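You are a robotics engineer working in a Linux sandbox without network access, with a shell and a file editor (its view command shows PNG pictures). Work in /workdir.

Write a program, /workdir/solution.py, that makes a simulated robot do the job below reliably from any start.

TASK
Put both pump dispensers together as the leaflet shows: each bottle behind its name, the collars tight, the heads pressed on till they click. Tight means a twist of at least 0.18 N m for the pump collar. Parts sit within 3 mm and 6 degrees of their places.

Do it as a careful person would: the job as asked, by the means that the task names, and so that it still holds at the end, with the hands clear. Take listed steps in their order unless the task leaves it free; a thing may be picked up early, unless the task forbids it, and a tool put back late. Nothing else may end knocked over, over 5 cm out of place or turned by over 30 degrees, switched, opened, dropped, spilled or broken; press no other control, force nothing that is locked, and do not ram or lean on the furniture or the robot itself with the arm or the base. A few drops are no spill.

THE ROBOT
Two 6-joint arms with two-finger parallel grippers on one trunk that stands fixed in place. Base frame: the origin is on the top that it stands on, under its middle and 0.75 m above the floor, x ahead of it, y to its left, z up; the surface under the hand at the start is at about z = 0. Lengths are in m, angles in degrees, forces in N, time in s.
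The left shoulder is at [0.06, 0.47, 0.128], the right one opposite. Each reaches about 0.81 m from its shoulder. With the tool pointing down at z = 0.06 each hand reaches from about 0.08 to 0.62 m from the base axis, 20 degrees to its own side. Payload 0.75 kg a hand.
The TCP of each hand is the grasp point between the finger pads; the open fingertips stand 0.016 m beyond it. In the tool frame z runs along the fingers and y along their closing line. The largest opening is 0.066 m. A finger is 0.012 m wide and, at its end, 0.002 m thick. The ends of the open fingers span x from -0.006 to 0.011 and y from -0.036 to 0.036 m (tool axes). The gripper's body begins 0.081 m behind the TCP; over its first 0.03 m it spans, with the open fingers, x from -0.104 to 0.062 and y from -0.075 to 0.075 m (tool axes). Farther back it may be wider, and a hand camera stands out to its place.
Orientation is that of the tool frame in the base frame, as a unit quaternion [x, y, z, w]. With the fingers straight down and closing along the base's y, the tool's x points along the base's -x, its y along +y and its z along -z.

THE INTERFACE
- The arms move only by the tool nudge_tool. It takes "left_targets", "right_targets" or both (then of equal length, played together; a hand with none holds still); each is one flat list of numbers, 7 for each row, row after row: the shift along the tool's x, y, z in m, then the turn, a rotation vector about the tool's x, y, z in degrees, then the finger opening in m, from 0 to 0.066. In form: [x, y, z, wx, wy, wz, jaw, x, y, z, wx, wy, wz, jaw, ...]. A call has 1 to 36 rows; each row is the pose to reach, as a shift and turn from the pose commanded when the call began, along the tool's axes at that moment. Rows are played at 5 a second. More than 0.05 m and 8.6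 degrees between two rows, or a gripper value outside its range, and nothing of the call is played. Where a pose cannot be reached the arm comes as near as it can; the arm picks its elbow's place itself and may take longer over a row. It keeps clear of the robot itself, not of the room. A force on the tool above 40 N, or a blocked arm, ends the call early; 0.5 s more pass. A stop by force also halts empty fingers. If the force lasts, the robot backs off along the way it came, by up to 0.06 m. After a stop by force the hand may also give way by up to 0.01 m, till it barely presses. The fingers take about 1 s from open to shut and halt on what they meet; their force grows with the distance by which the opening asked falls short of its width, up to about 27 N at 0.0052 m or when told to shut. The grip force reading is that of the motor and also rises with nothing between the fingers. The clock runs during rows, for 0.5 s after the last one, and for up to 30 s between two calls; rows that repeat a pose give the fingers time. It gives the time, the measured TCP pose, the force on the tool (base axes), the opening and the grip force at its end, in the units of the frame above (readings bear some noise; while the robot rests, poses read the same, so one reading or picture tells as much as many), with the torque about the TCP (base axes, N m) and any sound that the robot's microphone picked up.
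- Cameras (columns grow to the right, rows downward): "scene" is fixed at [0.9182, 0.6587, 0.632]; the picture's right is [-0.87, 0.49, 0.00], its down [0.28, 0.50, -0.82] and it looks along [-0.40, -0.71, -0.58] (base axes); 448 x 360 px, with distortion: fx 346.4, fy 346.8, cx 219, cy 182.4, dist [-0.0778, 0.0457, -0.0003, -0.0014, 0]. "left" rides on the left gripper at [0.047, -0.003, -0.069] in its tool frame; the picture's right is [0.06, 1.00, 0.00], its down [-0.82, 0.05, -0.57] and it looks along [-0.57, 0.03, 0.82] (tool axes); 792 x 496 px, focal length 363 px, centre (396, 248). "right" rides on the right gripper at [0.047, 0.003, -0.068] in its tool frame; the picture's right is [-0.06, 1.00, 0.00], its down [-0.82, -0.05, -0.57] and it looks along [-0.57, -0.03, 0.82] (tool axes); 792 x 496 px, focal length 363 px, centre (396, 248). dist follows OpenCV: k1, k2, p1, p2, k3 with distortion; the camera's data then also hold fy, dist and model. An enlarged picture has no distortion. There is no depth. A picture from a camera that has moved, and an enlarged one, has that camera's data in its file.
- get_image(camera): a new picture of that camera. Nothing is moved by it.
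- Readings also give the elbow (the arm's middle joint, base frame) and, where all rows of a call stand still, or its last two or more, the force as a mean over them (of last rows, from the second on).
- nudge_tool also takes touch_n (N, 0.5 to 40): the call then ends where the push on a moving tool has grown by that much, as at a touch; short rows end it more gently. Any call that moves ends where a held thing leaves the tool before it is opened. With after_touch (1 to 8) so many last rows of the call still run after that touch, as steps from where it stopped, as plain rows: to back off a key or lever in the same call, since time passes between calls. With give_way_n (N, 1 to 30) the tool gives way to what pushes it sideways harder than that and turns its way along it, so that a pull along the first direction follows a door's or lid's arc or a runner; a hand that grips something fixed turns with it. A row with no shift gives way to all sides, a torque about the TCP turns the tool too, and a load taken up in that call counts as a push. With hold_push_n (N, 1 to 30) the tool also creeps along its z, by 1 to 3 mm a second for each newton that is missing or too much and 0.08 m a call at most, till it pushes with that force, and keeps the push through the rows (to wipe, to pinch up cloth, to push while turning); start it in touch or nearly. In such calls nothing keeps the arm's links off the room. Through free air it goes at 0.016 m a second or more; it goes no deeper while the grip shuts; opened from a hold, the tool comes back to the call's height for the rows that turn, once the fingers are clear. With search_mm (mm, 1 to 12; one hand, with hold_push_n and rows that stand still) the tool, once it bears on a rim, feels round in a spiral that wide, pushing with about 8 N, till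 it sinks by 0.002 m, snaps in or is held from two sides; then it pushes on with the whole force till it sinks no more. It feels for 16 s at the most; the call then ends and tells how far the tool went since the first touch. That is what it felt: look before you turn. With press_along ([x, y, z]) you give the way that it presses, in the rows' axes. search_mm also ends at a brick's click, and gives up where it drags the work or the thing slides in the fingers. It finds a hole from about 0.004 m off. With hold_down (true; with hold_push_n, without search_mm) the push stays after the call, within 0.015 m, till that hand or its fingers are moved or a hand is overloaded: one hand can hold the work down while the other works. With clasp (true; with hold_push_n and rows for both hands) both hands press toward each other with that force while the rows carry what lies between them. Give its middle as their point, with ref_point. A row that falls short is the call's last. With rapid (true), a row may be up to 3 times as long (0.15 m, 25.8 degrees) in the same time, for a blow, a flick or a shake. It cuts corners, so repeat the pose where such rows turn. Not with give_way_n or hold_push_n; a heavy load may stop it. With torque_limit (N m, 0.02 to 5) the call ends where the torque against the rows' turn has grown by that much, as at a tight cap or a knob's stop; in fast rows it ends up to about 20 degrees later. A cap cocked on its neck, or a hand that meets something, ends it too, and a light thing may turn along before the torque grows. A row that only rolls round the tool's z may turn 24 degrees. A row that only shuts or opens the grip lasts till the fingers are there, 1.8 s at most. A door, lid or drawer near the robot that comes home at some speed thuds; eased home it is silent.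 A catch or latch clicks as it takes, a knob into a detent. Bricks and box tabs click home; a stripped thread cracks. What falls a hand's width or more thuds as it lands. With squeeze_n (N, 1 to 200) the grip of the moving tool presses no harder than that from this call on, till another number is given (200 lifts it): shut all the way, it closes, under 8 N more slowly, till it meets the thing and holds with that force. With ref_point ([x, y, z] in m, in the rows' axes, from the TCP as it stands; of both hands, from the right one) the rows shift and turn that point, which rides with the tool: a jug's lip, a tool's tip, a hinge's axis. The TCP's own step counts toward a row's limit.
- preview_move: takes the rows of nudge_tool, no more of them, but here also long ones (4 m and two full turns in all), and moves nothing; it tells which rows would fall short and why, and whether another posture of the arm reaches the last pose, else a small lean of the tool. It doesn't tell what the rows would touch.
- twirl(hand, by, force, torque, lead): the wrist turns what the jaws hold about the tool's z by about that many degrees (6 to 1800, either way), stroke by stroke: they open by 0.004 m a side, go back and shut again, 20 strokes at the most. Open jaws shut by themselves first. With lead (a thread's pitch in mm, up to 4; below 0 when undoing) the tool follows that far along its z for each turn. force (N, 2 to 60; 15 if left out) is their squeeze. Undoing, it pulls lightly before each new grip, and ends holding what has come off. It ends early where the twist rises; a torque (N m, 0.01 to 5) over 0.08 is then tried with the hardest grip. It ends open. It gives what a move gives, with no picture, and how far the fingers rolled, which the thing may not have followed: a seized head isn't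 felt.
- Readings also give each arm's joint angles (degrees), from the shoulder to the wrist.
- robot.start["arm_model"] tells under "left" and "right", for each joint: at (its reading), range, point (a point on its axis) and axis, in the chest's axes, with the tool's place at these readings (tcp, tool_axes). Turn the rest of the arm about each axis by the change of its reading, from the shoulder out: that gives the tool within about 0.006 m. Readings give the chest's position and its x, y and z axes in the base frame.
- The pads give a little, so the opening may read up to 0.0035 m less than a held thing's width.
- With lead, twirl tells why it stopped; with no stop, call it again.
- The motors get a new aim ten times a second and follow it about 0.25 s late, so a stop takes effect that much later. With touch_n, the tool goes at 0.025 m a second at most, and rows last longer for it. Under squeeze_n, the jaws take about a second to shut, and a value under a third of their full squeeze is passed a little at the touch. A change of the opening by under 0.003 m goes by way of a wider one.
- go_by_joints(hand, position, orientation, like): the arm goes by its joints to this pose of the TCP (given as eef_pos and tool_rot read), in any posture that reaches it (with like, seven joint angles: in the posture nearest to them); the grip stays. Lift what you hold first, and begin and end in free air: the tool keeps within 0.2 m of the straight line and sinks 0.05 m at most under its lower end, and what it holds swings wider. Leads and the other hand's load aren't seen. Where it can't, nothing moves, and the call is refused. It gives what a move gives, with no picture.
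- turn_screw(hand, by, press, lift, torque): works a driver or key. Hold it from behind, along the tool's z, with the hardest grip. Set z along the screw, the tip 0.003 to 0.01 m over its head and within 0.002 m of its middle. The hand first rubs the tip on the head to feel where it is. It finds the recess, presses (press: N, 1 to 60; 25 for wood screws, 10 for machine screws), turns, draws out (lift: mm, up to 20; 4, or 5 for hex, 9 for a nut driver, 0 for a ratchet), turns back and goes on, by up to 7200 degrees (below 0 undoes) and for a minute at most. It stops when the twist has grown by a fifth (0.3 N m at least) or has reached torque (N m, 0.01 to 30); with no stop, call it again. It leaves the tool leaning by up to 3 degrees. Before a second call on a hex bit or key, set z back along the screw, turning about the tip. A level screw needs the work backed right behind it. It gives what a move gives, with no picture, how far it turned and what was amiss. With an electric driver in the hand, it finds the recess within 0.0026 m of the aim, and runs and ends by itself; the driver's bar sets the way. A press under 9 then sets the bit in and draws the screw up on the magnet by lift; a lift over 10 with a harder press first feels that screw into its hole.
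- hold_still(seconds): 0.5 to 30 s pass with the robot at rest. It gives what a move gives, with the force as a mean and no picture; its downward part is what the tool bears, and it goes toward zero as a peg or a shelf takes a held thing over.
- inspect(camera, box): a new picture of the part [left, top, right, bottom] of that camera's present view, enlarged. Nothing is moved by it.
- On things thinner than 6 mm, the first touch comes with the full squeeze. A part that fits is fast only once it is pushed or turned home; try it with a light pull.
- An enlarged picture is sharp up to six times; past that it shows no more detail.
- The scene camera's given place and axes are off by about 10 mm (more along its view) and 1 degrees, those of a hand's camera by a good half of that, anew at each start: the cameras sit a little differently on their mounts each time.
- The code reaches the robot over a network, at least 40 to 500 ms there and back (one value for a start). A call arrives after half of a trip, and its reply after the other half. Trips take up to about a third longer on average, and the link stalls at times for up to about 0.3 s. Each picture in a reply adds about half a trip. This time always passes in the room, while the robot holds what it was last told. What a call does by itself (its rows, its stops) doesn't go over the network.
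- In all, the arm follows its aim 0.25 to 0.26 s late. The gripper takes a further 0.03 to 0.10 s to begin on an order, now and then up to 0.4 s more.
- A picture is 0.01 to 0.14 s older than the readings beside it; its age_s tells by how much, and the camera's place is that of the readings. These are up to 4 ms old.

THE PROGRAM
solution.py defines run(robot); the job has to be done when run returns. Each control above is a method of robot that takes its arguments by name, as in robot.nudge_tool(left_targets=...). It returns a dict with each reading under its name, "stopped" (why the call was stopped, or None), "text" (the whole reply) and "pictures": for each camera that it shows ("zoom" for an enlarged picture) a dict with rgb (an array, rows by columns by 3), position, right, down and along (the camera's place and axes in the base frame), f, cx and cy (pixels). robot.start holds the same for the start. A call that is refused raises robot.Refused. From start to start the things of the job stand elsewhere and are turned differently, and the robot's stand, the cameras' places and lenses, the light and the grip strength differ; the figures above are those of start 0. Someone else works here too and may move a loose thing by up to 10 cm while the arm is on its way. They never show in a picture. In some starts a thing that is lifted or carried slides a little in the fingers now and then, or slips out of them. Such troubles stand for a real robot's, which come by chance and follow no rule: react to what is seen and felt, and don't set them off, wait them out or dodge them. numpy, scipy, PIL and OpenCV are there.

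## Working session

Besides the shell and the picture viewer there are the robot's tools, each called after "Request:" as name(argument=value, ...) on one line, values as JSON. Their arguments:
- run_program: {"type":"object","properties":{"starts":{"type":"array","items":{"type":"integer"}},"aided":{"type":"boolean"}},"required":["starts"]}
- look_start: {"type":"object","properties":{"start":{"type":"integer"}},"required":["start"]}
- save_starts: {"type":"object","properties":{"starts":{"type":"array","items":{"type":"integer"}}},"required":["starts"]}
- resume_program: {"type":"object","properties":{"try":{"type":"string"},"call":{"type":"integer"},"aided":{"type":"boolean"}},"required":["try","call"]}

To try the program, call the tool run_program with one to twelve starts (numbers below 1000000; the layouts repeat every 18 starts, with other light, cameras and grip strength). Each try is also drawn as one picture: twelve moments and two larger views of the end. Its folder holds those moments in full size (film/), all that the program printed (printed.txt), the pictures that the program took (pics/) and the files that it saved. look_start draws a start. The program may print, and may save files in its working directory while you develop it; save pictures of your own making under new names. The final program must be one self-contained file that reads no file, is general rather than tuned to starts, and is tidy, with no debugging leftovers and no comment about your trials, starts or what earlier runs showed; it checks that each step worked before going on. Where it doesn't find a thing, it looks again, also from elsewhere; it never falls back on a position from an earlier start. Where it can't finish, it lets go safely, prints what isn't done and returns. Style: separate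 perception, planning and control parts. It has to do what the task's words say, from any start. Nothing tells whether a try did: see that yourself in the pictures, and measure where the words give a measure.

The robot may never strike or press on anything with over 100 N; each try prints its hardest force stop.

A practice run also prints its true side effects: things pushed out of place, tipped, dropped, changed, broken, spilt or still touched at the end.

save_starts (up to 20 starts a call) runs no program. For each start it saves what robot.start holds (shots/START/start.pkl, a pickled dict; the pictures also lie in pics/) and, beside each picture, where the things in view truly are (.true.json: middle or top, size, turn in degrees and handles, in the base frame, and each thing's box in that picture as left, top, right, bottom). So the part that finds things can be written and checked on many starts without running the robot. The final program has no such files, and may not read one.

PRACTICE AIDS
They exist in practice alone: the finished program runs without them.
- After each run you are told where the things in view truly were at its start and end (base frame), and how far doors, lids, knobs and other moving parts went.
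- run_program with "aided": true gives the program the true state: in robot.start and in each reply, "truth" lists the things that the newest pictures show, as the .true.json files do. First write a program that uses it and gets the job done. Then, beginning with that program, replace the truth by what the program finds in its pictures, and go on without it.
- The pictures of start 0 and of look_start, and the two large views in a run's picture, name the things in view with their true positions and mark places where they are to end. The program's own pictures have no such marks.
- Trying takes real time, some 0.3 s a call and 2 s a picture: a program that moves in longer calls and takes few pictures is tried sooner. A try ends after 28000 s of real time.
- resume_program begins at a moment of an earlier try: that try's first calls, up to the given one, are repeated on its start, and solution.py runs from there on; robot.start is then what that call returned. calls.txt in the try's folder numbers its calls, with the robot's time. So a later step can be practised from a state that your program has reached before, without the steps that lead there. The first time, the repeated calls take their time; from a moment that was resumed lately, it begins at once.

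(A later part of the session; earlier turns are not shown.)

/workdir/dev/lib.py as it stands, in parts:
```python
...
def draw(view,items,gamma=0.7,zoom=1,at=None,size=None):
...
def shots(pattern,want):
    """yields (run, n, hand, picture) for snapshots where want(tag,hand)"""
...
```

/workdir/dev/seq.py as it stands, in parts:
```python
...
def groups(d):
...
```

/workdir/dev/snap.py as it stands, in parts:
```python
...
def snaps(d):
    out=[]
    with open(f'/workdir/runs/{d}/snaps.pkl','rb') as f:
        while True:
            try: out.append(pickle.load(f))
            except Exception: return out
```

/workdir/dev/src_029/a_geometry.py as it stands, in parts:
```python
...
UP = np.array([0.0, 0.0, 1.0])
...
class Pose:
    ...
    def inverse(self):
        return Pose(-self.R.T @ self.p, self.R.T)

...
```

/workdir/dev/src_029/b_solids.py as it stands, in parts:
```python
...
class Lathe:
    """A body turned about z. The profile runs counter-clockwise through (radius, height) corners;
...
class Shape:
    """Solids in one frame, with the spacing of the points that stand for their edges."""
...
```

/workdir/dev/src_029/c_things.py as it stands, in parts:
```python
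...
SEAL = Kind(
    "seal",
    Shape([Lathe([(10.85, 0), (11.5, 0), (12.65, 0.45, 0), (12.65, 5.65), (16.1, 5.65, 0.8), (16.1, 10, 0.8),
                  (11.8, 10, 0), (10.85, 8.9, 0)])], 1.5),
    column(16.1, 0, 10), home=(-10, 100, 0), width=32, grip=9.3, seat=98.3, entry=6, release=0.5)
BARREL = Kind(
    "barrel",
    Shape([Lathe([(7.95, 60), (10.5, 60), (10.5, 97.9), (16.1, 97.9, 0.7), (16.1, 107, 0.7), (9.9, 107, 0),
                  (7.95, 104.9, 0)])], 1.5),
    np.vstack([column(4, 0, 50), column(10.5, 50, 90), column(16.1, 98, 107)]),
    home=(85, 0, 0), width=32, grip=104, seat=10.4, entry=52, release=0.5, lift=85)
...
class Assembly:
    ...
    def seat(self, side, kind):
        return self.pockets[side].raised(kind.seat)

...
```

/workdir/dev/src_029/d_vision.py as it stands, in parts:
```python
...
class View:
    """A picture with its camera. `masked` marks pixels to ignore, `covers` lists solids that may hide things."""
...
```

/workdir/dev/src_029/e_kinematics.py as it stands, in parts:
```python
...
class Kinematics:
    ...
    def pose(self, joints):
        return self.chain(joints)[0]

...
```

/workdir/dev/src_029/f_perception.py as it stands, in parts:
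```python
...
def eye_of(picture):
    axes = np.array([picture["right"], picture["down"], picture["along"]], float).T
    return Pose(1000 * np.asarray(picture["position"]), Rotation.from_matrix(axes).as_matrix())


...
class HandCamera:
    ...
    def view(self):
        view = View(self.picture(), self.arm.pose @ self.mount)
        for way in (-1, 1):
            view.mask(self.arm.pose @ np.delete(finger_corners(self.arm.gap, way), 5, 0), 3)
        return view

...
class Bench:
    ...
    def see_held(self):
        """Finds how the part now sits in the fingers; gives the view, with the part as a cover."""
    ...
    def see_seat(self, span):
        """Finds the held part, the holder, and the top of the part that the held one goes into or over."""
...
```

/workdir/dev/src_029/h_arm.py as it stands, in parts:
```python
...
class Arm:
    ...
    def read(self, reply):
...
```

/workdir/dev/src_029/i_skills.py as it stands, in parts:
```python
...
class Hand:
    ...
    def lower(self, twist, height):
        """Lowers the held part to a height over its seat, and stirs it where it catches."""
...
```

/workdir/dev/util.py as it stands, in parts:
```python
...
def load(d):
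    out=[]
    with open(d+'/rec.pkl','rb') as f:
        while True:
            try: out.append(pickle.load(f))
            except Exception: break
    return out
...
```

View /tmp/a.png

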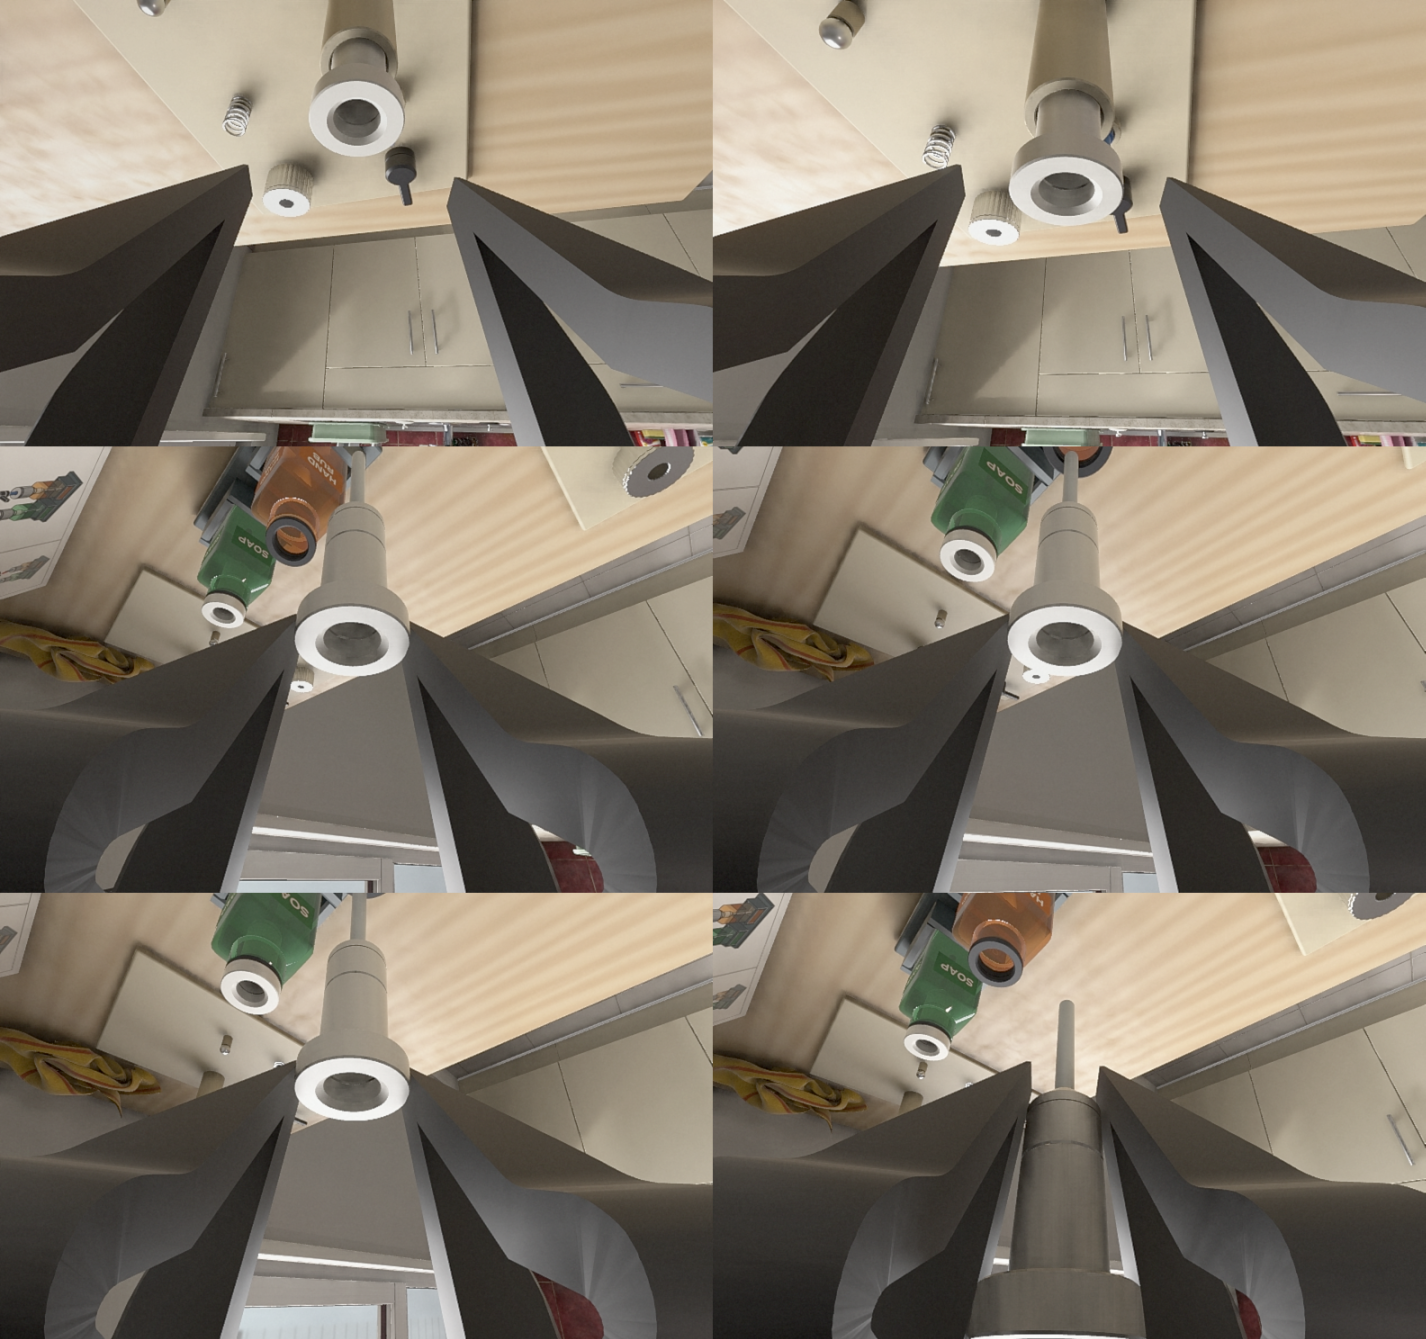

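```bash
cd /workdir; grep -l "left the tool\|not in the fingers" runs/*/log.txt | while read f; do echo "== $f"; grep -n -A4 -m1 "left the tool\|not in the fingers" $f | cut -c1-200; done | head -120; ls -d runs/01[4-9]_* runs/02*_* runs/03*_* | wc -l
```

```text
== runs/016_start0/log.txt
47: 100   165    >> ['heard: thud', 'stopped in row 10 (left hand): the held thing left the tool; the commanded pose is now the measured one'] stopped in row 10 (left hand): the held thing left the to
48- 100   165 TROUBLE a move was stopped (stopped in row 10 (left hand): the held thing left the tool; the commanded pose is now the measured one)
49- 105   172 locate see_part bottle [451.0 163.7 z128.7 y10.6 l0.7] sc 0.10 n 353 TRUE(426 280 z8..112 y6 l0) 
50- 107   174 locate search_part bottle [431.8 282.4 z-1.0 y4.0 l0.6] sc 0.54 n 226 TRUE(426 280 z8..112 y6 l0) 2.3s
51- 109   179 locate see_part bottle [430.7 279.4 z1.5 y2.7 l0.4] sc 0.54 n 313 TRUE(426 280 z8..112 y6 l0) 
== runs/017_start12/log.txt
148: 256   416    >> ['stopped in row 1 (right hand): the held thing left the tool; the commanded pose is now the measured one'] stopped in row 1 (right hand): the held thing left the tool; the comman
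149- 256   416 TROUBLE a move was stopped (stopped in row 1 (right hand): the held thing left the tool; the commanded pose is now the measured one)
150- 259   421 plan_grip right spring tilt 22 swerve -0 
151- 261   424 locate see_part spring [578.5 -231.1 z35.4 y-63.0 l0.6] sc 0.32 n 176 TRUE(586 -226 z8..33 y-184 l0) 
152- 263   426 locate see_part spring [576.2 -232.3 z34.5 y58.1 l0.8] sc 0.24 n 198 TRUE(586 -226 z8..33 y-184 l0) 
== runs/017_start8/log.txt
362: 624  1021    >> ['stopped in row 7 (right hand): the held thing left the tool; the commanded pose is now the measured one'] stopped in row 7 (right hand): the held thing left the tool; the comman
363- 624  1021 TROUBLE a move was stopped (stopped in row 7 (right hand): the held thing left the tool; the commanded pose is now the measured one)
364- 624  1021    push [ 2.33 -4.42  0.  ] miss [-26.49  26.99   0.05   0.52   0.83   4.38] lag6 0.00 F [ 1.7 -0.5  0.3] T [0.03 0.08 0.07] gap 0.0
365- 629  1030 search_holder (469.7 -20.4 0.0 y19.7 l0.0)TRUE(469 -18 z0..38 y20 l0) 5.1s
366- 631  1038 search_holder (469.9 -19.7 -0.0 y20.0 l0.0)TRUE(469 -18 z0..38 y20 l0) 5.7s
== runs/022_start55/log.txt
33:  78   140    >> ['stopped in row 9 (right hand): the held thing left the tool; the commanded pose is now the measured one'] stopped in row 9 (right hand): the held thing left the tool; the command
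34-  79   141 TROUBLE a move was stopped (stopped in row 9 (right hand): the held thing left the tool; the commanded pose is now the measured one)
35-  84   148 locate see_part bottle [446.8 -153.5 z53.6 y-11.6 l0.4] sc 0.09 n 272 TRUE(434 -263 z8..112 y2 l0) 
36-  86   151 locate search_part bottle [435.8 -263.6 z7.0 y1.3 l0.6] sc 0.81 n 217 TRUE(434 -263 z8..112 y2 l0) 1.7s
37-  88   155 locate see_part bottle [436.4 -262.5 z7.3 y1.1 l0.7] sc 0.61 n 286 TRUE(434 -263 z8..112 y2 l0) 
== runs/022_start62/log.txt
33:  71   130    >> ['stopped in row 2 (right hand): the held thing left the tool; the commanded pose is now the measured one'] stopped in row 2 (right hand): the held thing left the tool; the command
34-  72   131 TROUBLE a move was stopped (stopped in row 2 (right hand): the held thing left the tool; the commanded pose is now the measured one)
35-  77   137 locate see_part bottle [451.5 -326.5 z29.7 y4.9 l3.3] sc 0.35 n 225 TRUE(451 -321 z8..112 y5 l0) 
36-  79   140 locate search_part bottle [454.3 -322.0 z5.3 y95.5 l1.0] sc 0.61 n 283 TRUE(451 -321 z8..112 y5 l0) 1.7s
37-  81   144 locate see_part bottle [454.6 -321.8 z4.6 y95.3 l0.6] sc 0.54 n 285 TRUE(451 -321 z8..112 y5 l0) 
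== runs/027_start84/log.txt
448: 745  1434 TROUBLE the head is not in the fingers
449- 747  1438    >> ['stopped in row 5 (right hand): the force on the tool passed its limit at 40 N (the readings are from after the stop); the commanded pose is now the measured one'] stopped in row
450- 748  1439 TROUBLE a move was stopped (stopped in row 5 (right hand): the force on the tool passed its limit at 40 N (the readings are from after the stop); the commanded pose is now the measured 
451- 748  1439 cpu 116.365326867
== runs/028_start103/log.txt
33:  75   142    >> ['stopped in row 1 (right hand): the held thing left the tool; the commanded pose is now the measured one'] stopped in row 1 (right hand): the held thing left the tool; the command
34-  76   143 TROUBLE a move was stopped (stopped in row 1 (right hand): the held thing left the tool; the commanded pose is now the measured one)
35-  81   150 locate search_part bottle [456.5 -354.4 z8.4 y1.9 l0.4] sc 0.73 n 283 TRUE(450 -354 z8..112 y2 l0) 1.5s
36-  83   154 locate see_part bottle [456.7 -355.0 z7.8 y1.7 l0.4] sc 0.66 n 286 TRUE(450 -354 z8..112 y2 l0) 
37-  85   156 locate see_part bottle [456.8 -354.7 z7.6 y1.7 l0.5] sc 0.65 n 286 TRUE(450 -354 z8..112 y2 l0) 
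123
```

```bash
cd /workdir; sed -n 225,260p runs/030_start139/calls.txt | cut -c1-200; cat runs/030_start139/pics/229_left.json | head -40
```

```text
225 345.8 s nudge_tool
226 346.9 s nudge_tool
227 348.3 s nudge_tool
228 349.8 s nudge_tool
229 351.3 s nudge_tool
230 352.7 s nudge_tool
231 355.6 s nudge_tool
232 358.7 s nudge_tool
233 361.4 s nudge_tool
234 365.4 s nudge_tool
235 366.3 s go_by_joints
236 370.2 s nudge_tool
237 370.4 s get_image
238 373.3 s nudge_tool
239 373.5 s get_image
240 375.7 s nudge_tool
241 375.9 s get_image
242 377.4 s nudge_tool
243 378.5 s nudge_tool
244 379.6 s nudge_tool
245 381.1 s nudge_tool
246 382.1 s nudge_tool
247 383.2 s nudge_tool
248 384.7 s nudge_tool
249 385.8 s nudge_tool
250 387.2 s nudge_tool
251 388.7 s nudge_tool
252 389.8 s nudge_tool
253 390.9 s nudge_tool
254 391.9 s nudge_tool
255 393.0 s nudge_tool
256 394.7 s nudge_tool
257 398.2 s nudge_tool
258 401.7 s nudge_tool
259 404.5 s nudge_tool
260 408.9 s nudge_tool
{"position": [0.3832, 0.1705, 0.3017], "right": [0.69, 0.7192, -0.0815], "down": [0.4232, -0.3095, 0.8515], "along": [0.5872, -0.6221, -0.5179], "f": 363.1, "cx": 396.0, "cy": 248.0, "age_s": 0.102}
```

```bash
cd /workdir/dev; python3 -c "
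import json;d=json.load(open('dims.json'));print({k:v for k,v in d.items() if 'barrel' in k.lower() or k.startswith('b')})"; sed -n 260,275p ../runs/030_start139/calls.txt; python3 - <<'E'
import glob,cv2,numpy as np,re,sys
sys.argv=['x','030']
exec(open('seq.py').read().split("if len(sys.argv)")[0])
P=groups('/workdir/runs/030_start139')[1][5][1]
print([p.split('/')[-1] for p in P])
def crop(p,x0,y0,w=200,h=300,z=3): return cv2.resize(np.uint8(255*(cv2.imread(p)[y0:y0+h,x0:x0+w]/255)**0.7),None,fx=z,fy=z,interpolation=cv2.INTER_CUBIC)
cv2.imwrite('/tmp/a.png',np.hstack([crop(P[i],310,0,160) for i in (3,4,5)]))
E
```

```text
{'ba_r': 5.893548927579475, 'ba_z': 18.908757650510598, 'bo_r': 10.49422724252713, 'bt_w': 24.71804747404166, 'bt_rr': 6.810328480461642, 'bt_z': 75.0}
260 408.9 s nudge_tool
261 409.9 s nudge_tool
262 411.0 s nudge_tool
263 414.7 s nudge_tool
264 415.8 s nudge_tool
265 416.8 s nudge_tool
266 417.9 s nudge_tool
267 419.0 s nudge_tool
268 420.2 s nudge_tool
269 423.1 s nudge_tool
270 424.0 s go_by_joints
271 426.4 s nudge_tool
272 426.6 s get_image
273 429.8 s nudge_tool
274 429.9 s get_image
275 433.8 s nudge_tool
['218_left.png', '220_left.png', '229_left.png', '231_left.png', '233_left.png', '253_left.png', '255_left.png', '257_left.png', '274_left.png', '276_left.png', '278_left.png', '311_left.png', '313_left.png', '316_left.png', '318_left.png', '320_left.png', '322_left.png', '324_left.png', '329_left.png', '332_left.png', '334_left.png', '336_left.png', '338_left.png', '340_left.png', '345_left.png', '348_left.png', '350_left.png', '352_left.png', '354_left.png', '356_left.png']
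```

View /tmp/a.png

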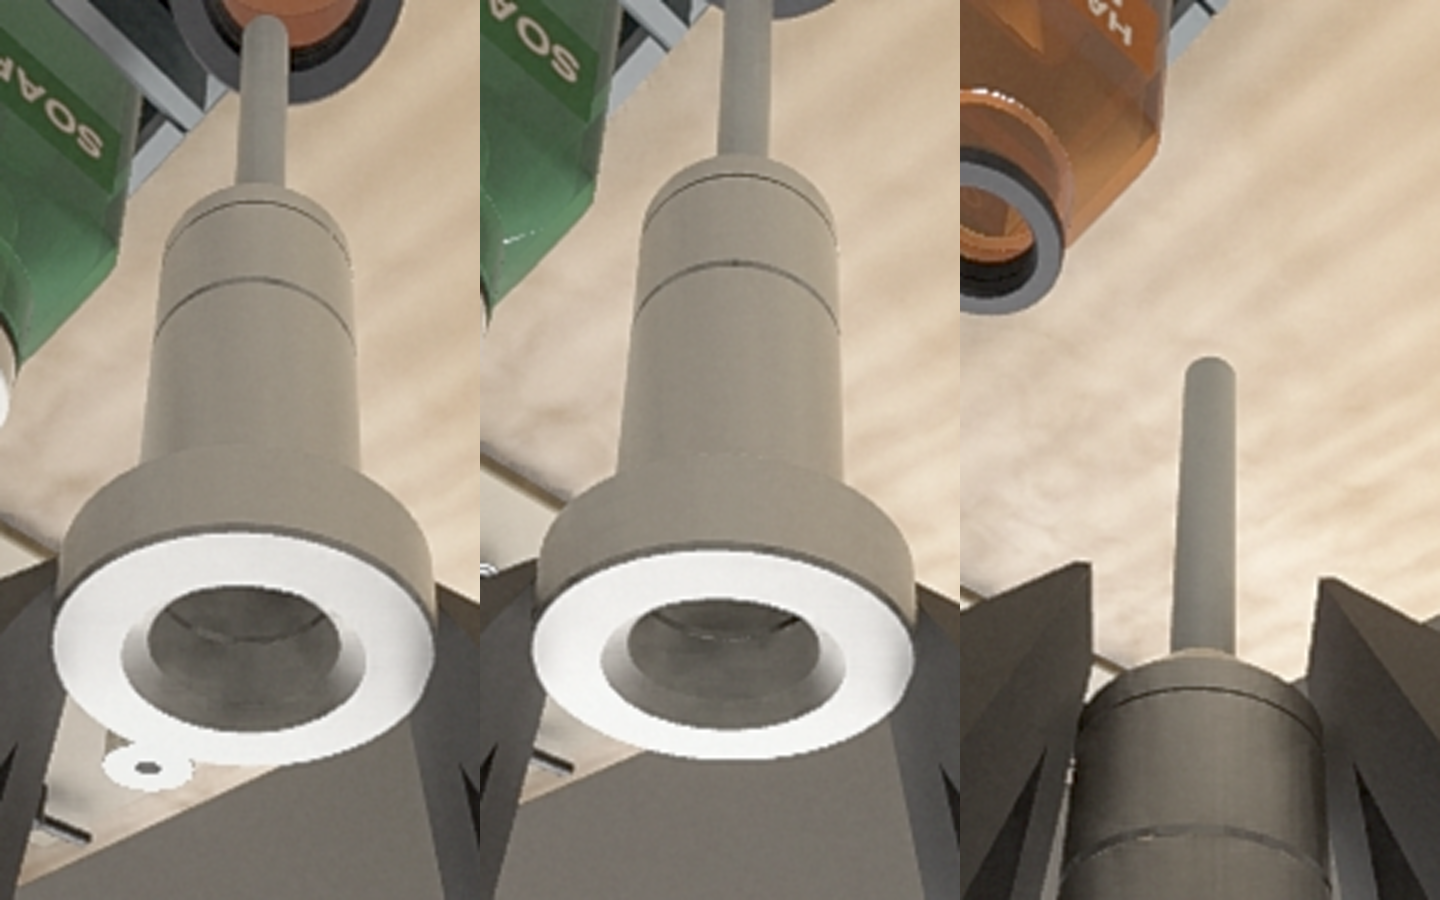

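```bash
cd /workdir/dev; cat > /tmp/b1.py <<'E'
from lib import *
def load(d,n):
    p=json.load(open(f'/workdir/runs/{d}/pics/{n}.json')); p['rgb']=cv2.imread(f'/workdir/runs/{d}/pics/{n}.png')[...,::-1]; return View(p,eye_of(p))
for n in (218,220,229,231,233,253,255,257,274,276,278):
    v=load('030_start139',f'{n}_left'); print(n,v.eye.p,v.eye.R[:,2],np.degrees(np.arcsin(v.eye.R[2,2])))
E
PYTHONPATH=. python3 /tmp/b1.py; grep -n get_image ../runs/030_start139/calls.txt | sed -n 48,64p
```

```text
182:182 282.6 s get_image
186:186 289.3 s get_image
188:188 291.4 s get_image
196:196 303.8 s get_image
198:198 307.1 s get_image
200:200 309.6 s get_image
218:218 336.6 s get_image
220:220 339.7 s get_image
222:222 342.0 s get_image
237:237 370.4 s get_image
239:239 373.5 s get_image
241:241 375.9 s get_image
272:272 426.6 s get_image
274:274 429.9 s get_image
276:276 433.9 s get_image
278:278 439.3 s get_image
280:280 443.0 s get_imageTraceback (most recent call last):
  File "/tmp/b1.py", line 1, in <module>
    from lib import *
  File "/workdir/dev/lib.py", line 3, in <module>
    from util import *
  File "/workdir/dev/util.py", line 1, in <module>
    import pickle,glob,cv2,numpy as np,os
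ModuleNotFoundError: No module named 'cv2'
```

```bash
cd /workdir/dev; echo $PYTHONPATH; python3 - < /tmp/b1.py
```

```text
218 [426.8 349.4 205.5] [ 0.81 -0.21 -0.55] -33.538232029013216
220 [427.3 349.9 174. ] [ 0.81 -0.21 -0.55] -33.1946514985441
229 [383.2 170.5 301.7] [ 0.59 -0.62 -0.52] -31.192487011378702
231 [400.4  90.2 289.5] [ 0.58 -0.62 -0.53] -31.997221242338725
233 [399.8  91.6 276.9] [ 0.61 -0.64 -0.46] -27.269976157723168
253 [388.  169.2 294.1] [ 0.61 -0.64 -0.47] -28.096582231860424
255 [388.6 106.4 237.3] [ 0.7  -0.7  -0.12] -6.691312066927155
257 [386.7 104.7 190.7] [ 0.72 -0.68 -0.11] -6.397531670372583
274 [376.1 182.4 242.3] [ 0.71 -0.69 -0.12] -6.673767292226426
276 [389.  105.6 234.7] [ 0.72 -0.69 -0.08] -4.728829257775868
278 [388.9 105.4 188.4] [ 0.72 -0.68 -0.09] -4.887230379863855
```

```bash
cd /workdir/dev; cat > /tmp/b2.py <<'E'
from lib import *
def load(d,n):
    p=json.load(open(f'/workdir/runs/{d}/pics/{n}.json')); p['rgb']=cv2.imread(f'/workdir/runs/{d}/pics/{n}.png')[...,::-1]; return View(p,eye_of(p))
def shape(rt=3.0,zb=53,g1=58,g2=75,rd=1.5):
    return Shape([Lathe([(0,0),(rt,0,0.5),(rt,zb),(10.5,zb,rd),(10.5,g1,0),(10.5,g2,0),(10.5, 97.9), (16.1, 97.9, 0.7), (16.1, 107, 0.7), (9.9, 107, 0),(7.95, 104.9, 0),(7.95,70),(0,70)])], 1.5)
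ims=[]
S=list(shots('031',lambda t,h:t.startswith('see_held') and h.bench.load is BARREL))
for d,n,h,p in S[::2]:
    v=h.camera.view(); h.bench.see_held(); pose=h.arm.pose@h.bench.held
    print(d,n,P(pose),(v.eye.inverse()@pose).p)
    ims.append(draw(v,[(shape(),pose)],zoom=3,at=pose@(UP*75),size=(440,720)))
    last=v.eye.inverse()@pose
cv2.imwrite('/tmp/a.png',np.hstack(ims[:4]))
E
python3 - < /tmp/b2.py
```

```text
Traceback (most recent call last):
  File "<stdin>", line 13, in <module>
ValueError: need at least one array to concatenate
```

View /tmp/a.png

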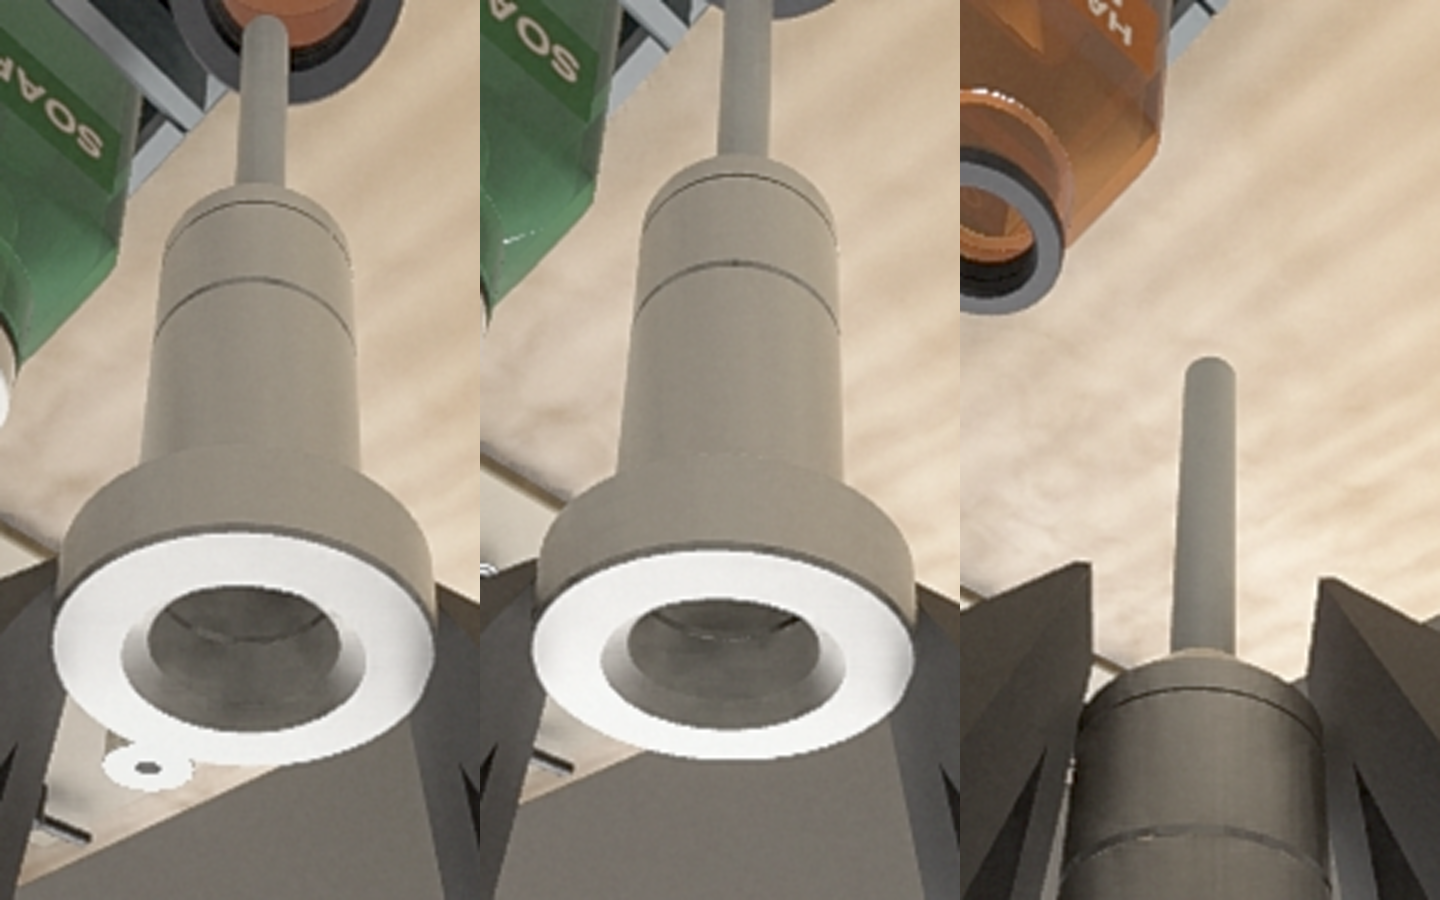

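```bash
cd /workdir/dev; ls -la ../runs/031_start139 | head -20; python3 - <<'E'
from lib import *
for d in ('031_start139','028_start103'):
    try: print(sorted({t for n,t,s,_ in snaps(d)}))
    except Exception as e: print(e)
E
```

```text
total 7440
drwxr-xr-x   4 agent agent    4096 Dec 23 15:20 .
drwxr-xr-x 147 agent agent    4096 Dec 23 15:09 ..
-rw-r--r--   1 agent agent    4926 Jan  1  1970 calls.txt
drwxr-xr-x   2 agent agent    4096 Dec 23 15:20 film
-rw-r--r--   1 agent agent 1247749 Jan  1  1970 film.png
-rw-r--r--   1 agent agent   13135 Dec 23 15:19 log.txt
drwxr-xr-x   2 agent agent    4096 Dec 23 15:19 pics
-rw-r--r--   1 agent agent     151 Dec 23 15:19 printed.txt
-rw-r--r--   1 agent agent  538498 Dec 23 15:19 rec.pkl
-rw-r--r--   1 agent agent  785453 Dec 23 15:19 snaps.pkl
-rw-r--r--   1 agent agent  103994 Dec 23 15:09 solution.py
-rw-r--r--   1 agent agent   66463 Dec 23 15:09 v0013_see_tray_tray.jpg
-rw-r--r--   1 agent agent   68903 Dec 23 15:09 v0015_see_tray_tray.jpg
-rw-r--r--   1 agent agent   65589 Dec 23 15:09 v0017_see_tray_tray.jpg
-rw-r--r--   1 agent agent   69630 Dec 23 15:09 v0019_see_tray_tray.jpg
-rw-r--r--   1 agent agent   68767 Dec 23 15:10 v0028_see_tray_tray.jpg
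-rw-r--r--   1 agent agent   69619 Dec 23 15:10 v0030_see_tray_tray.jpg
-rw-r--r--   1 agent agent   65729 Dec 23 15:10 v0032_see_tray_tray.jpg
-rw-r--r--   1 agent agent   65184 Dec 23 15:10 v0034_see_tray_tray.jpg
['<genexpr>/v/grip_holder/bring_holder', '<genexpr>/v/level_by_holder/size_up_holder/insist', '<genexpr>/v/search_holder/find_holder', '<genexpr>/v/see_fitted/check/add', '<genexpr>/v/see_held/see_seat', '<genexpr>/v/see_part/reach_for/take', '<genexpr>/v/see_part/size_up_part/reach_for', '<genexpr>/v/see_tray/survey_tray/assemble', '<genexpr>/v/slide/bring_holder/assemble', 'park']
['<genexpr>/v/grip_holder/bring_holder', '<genexpr>/v/level_by_holder/size_up_holder/insist', '<genexpr>/v/lever_barrel/lever/add', '<genexpr>/v/search_holder/find_holder', '<genexpr>/v/search_part/find_part/take', '<genexpr>/v/see_fitted/check/add', '<genexpr>/v/see_fitted/check/turn_collar', '<genexpr>/v/see_fitted/take_fitted/lever_barrel', '<genexpr>/v/see_fitted/take_fitted/straighten', '<genexpr>/v/see_fitted/take_fitted/tipall', '<genexpr>/v/see_fitted/turn_collar/add', '<genexpr>/v/see_head/straighten', '<genexpr>/v/see_held/see_seat', '<genexpr>/v/see_part/reach_for/take', '<genexpr>/v/see_part/size_up_part/find_part', '<genexpr>/v/see_part/size_up_part/reach_for', '<genexpr>/v/see_tray/survey_tray/assemble', '<genexpr>/v/slide/bring_holder/assemble', '<genexpr>/v/slide/bring_holder/return_holder', 'park']
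```

```bash
cd /workdir/dev; sed -i "s/t.startswith('see_held')/'see_held' in t/" /tmp/b2.py; python3 - < /tmp/b2.py
```

```text
031_start139 168 (446.1 -123.0 136.1 y31.5 l3.2) [-11.57 -98.74 150.76]
031_start139 172 (455.0 -51.6 76.4 y31.0 l0.3) [-11.42 -98.51 151.06]
031_start139 197 (446.1 39.6 124.7 y-29.5 l0.2) [  1.41 -97.19 147.66]
031_start140 159 (430.7 -121.2 139.1 y29.5 l1.3) [  -3.73 -104.48  147.21]
031_start140 163 (439.4 -49.2 76.7 y29.4 l0.8) [  -2.91 -108.13  146.87]
031_start140 183 (434.2 42.5 130.7 y-40.8 l0.8) [   7.22 -106.46  151.83]
```

View /tmp/a.png

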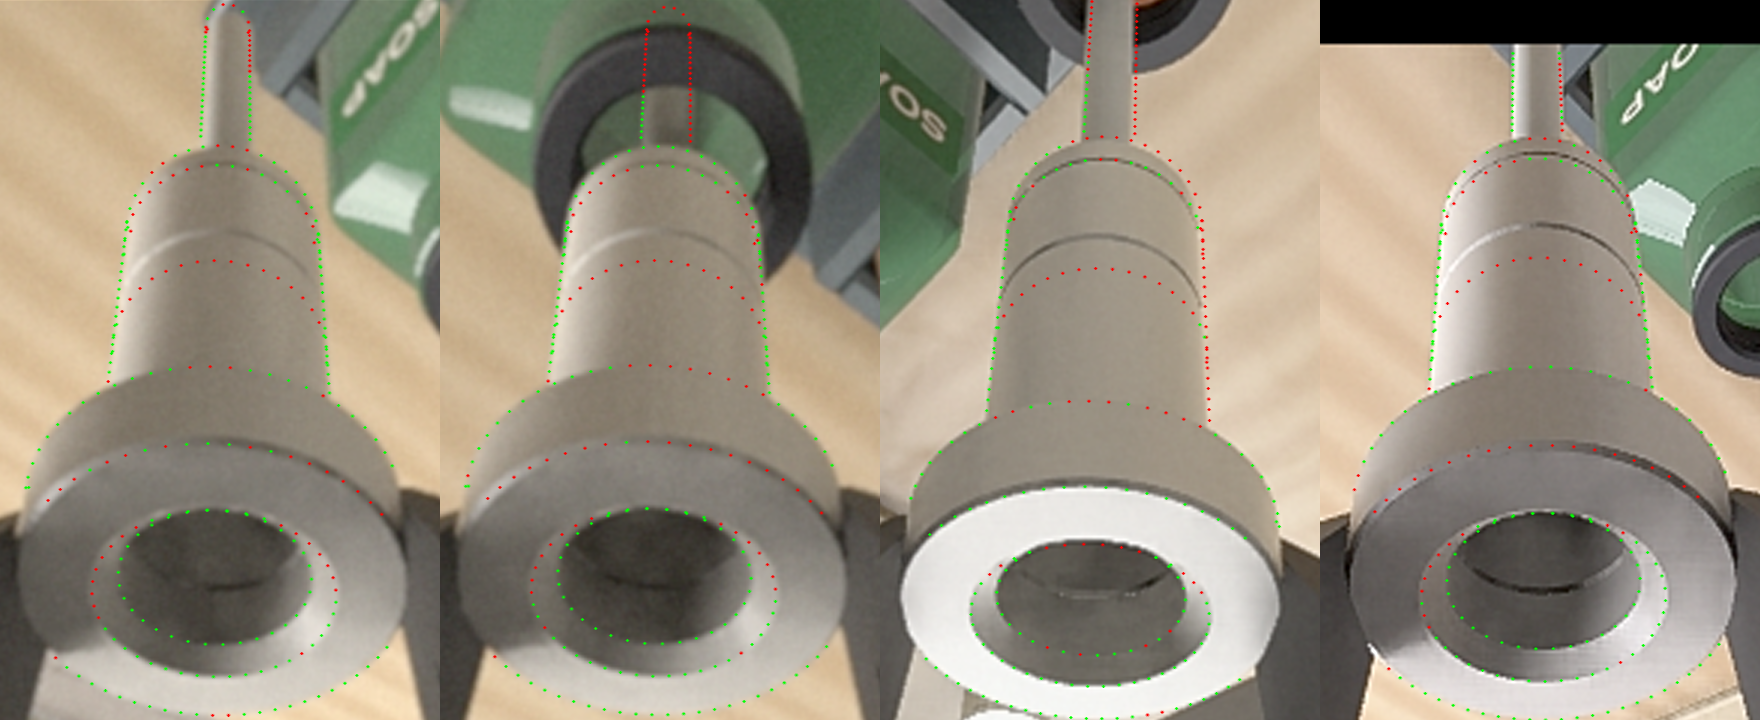

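```bash
cd /workdir/dev; cat >> lib.py <<'E'
class Png:
    """robot that serves one picture of a pure run"""
    def __init__(s,d,n):
        s.p=json.load(open(f'/workdir/runs/{d}/pics/{n}.json')); s.p['rgb']=cv2.imread(f'/workdir/runs/{d}/pics/{n}.png')[...,::-1]
    def get_image(s,camera): return {'pictures':{camera:s.p}}
E
cat > /tmp/b3.py <<'E'
from lib import *
full=Shape([Lathe([(0,0),(3,0,0.5),(3,53),(10.5,53,1.5),(10.5, 97.9), (16.1, 97.9, 0.7), (16.1, 107, 0.7), (9.9, 107, 0),(7.95, 104.9, 0),(7.95,70),(0,70)])], 1.5)
old=BARREL.shape; rows=[]
for shape in (old,full):
    BARREL.shape=shape; ims=[]
    d,n,h,p=list(shots('031_start139',lambda t,h:'see_held' in t and h.bench.load is BARREL and h.side=='left'))[0]
    for k,span in ((229,30),(231,3),(233,3)):
        h.camera.robot=Png('030_start139',f'{k}_left'); b=h.bench; v=h.camera.view()
        try: b.see_seat(span)
        except Trouble as e: print(e)
        pose=h.arm.pose@b.held; s=b.seat(BARREL)
        print(k,P(pose),'tilt in tool %.1f'%(180-b.held.lean),'tip-seat',pose.p-s.p,'top-seat',pose@(UP*104)-s.p,b.offset)
        ims.append(draw(v,[(full,pose),(SEAL.shape,b.seat(SEAL))],zoom=1.7,at=pose@(UP*70),size=(440,520)))
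    rows.append(np.hstack(ims))
cv2.imwrite('/tmp/a.png',np.vstack(rows))
E
python3 - < /tmp/b3.py
```

```text
229 (434.6 115.4 139.1 y-28.9 l1.1) tilt in tool 22.5 tip-seat [-13.94  75.07 116.95] top-seat [-15.15  76.59 220.93] [ 0.96 -1.22  0.  ]
231 (449.8 36.0 125.8 y-28.9 l0.5) tilt in tool 22.6 tip-seat [ -0.82  -3.17 104.38] top-seat [ -1.55  -2.78 208.38] [ 3.5  -1.81  0.  ]
233 (452.9 31.1 119.3 y-28.7 l1.8) tilt in tool 26.1 tip-seat [ 1.33 -7.59 98.66] top-seat [  0.29  -4.47 202.61] [ 3.5  -1.81  0.  ]
229 (435.1 114.2 139.0 y-28.9 l1.7) tilt in tool 21.9 tip-seat [-13.44  73.86 116.84] top-seat [-15.08  76.58 220.8 ] [ 0.96 -1.24  0.  ]
231 (450.0 35.1 125.7 y-28.9 l0.8) tilt in tool 22.2 tip-seat [ -0.54  -4.12 104.23] top-seat [ -1.41  -2.98 208.22] [ 3.5  -1.73  0.  ]
233 (455.0 29.4 119.3 y-28.7 l3.3) tilt in tool 24.5 tip-seat [ 3.5  -9.37 98.64] top-seat [  0.06  -4.52 202.47] [ 3.5  -1.73  0.  ]
```

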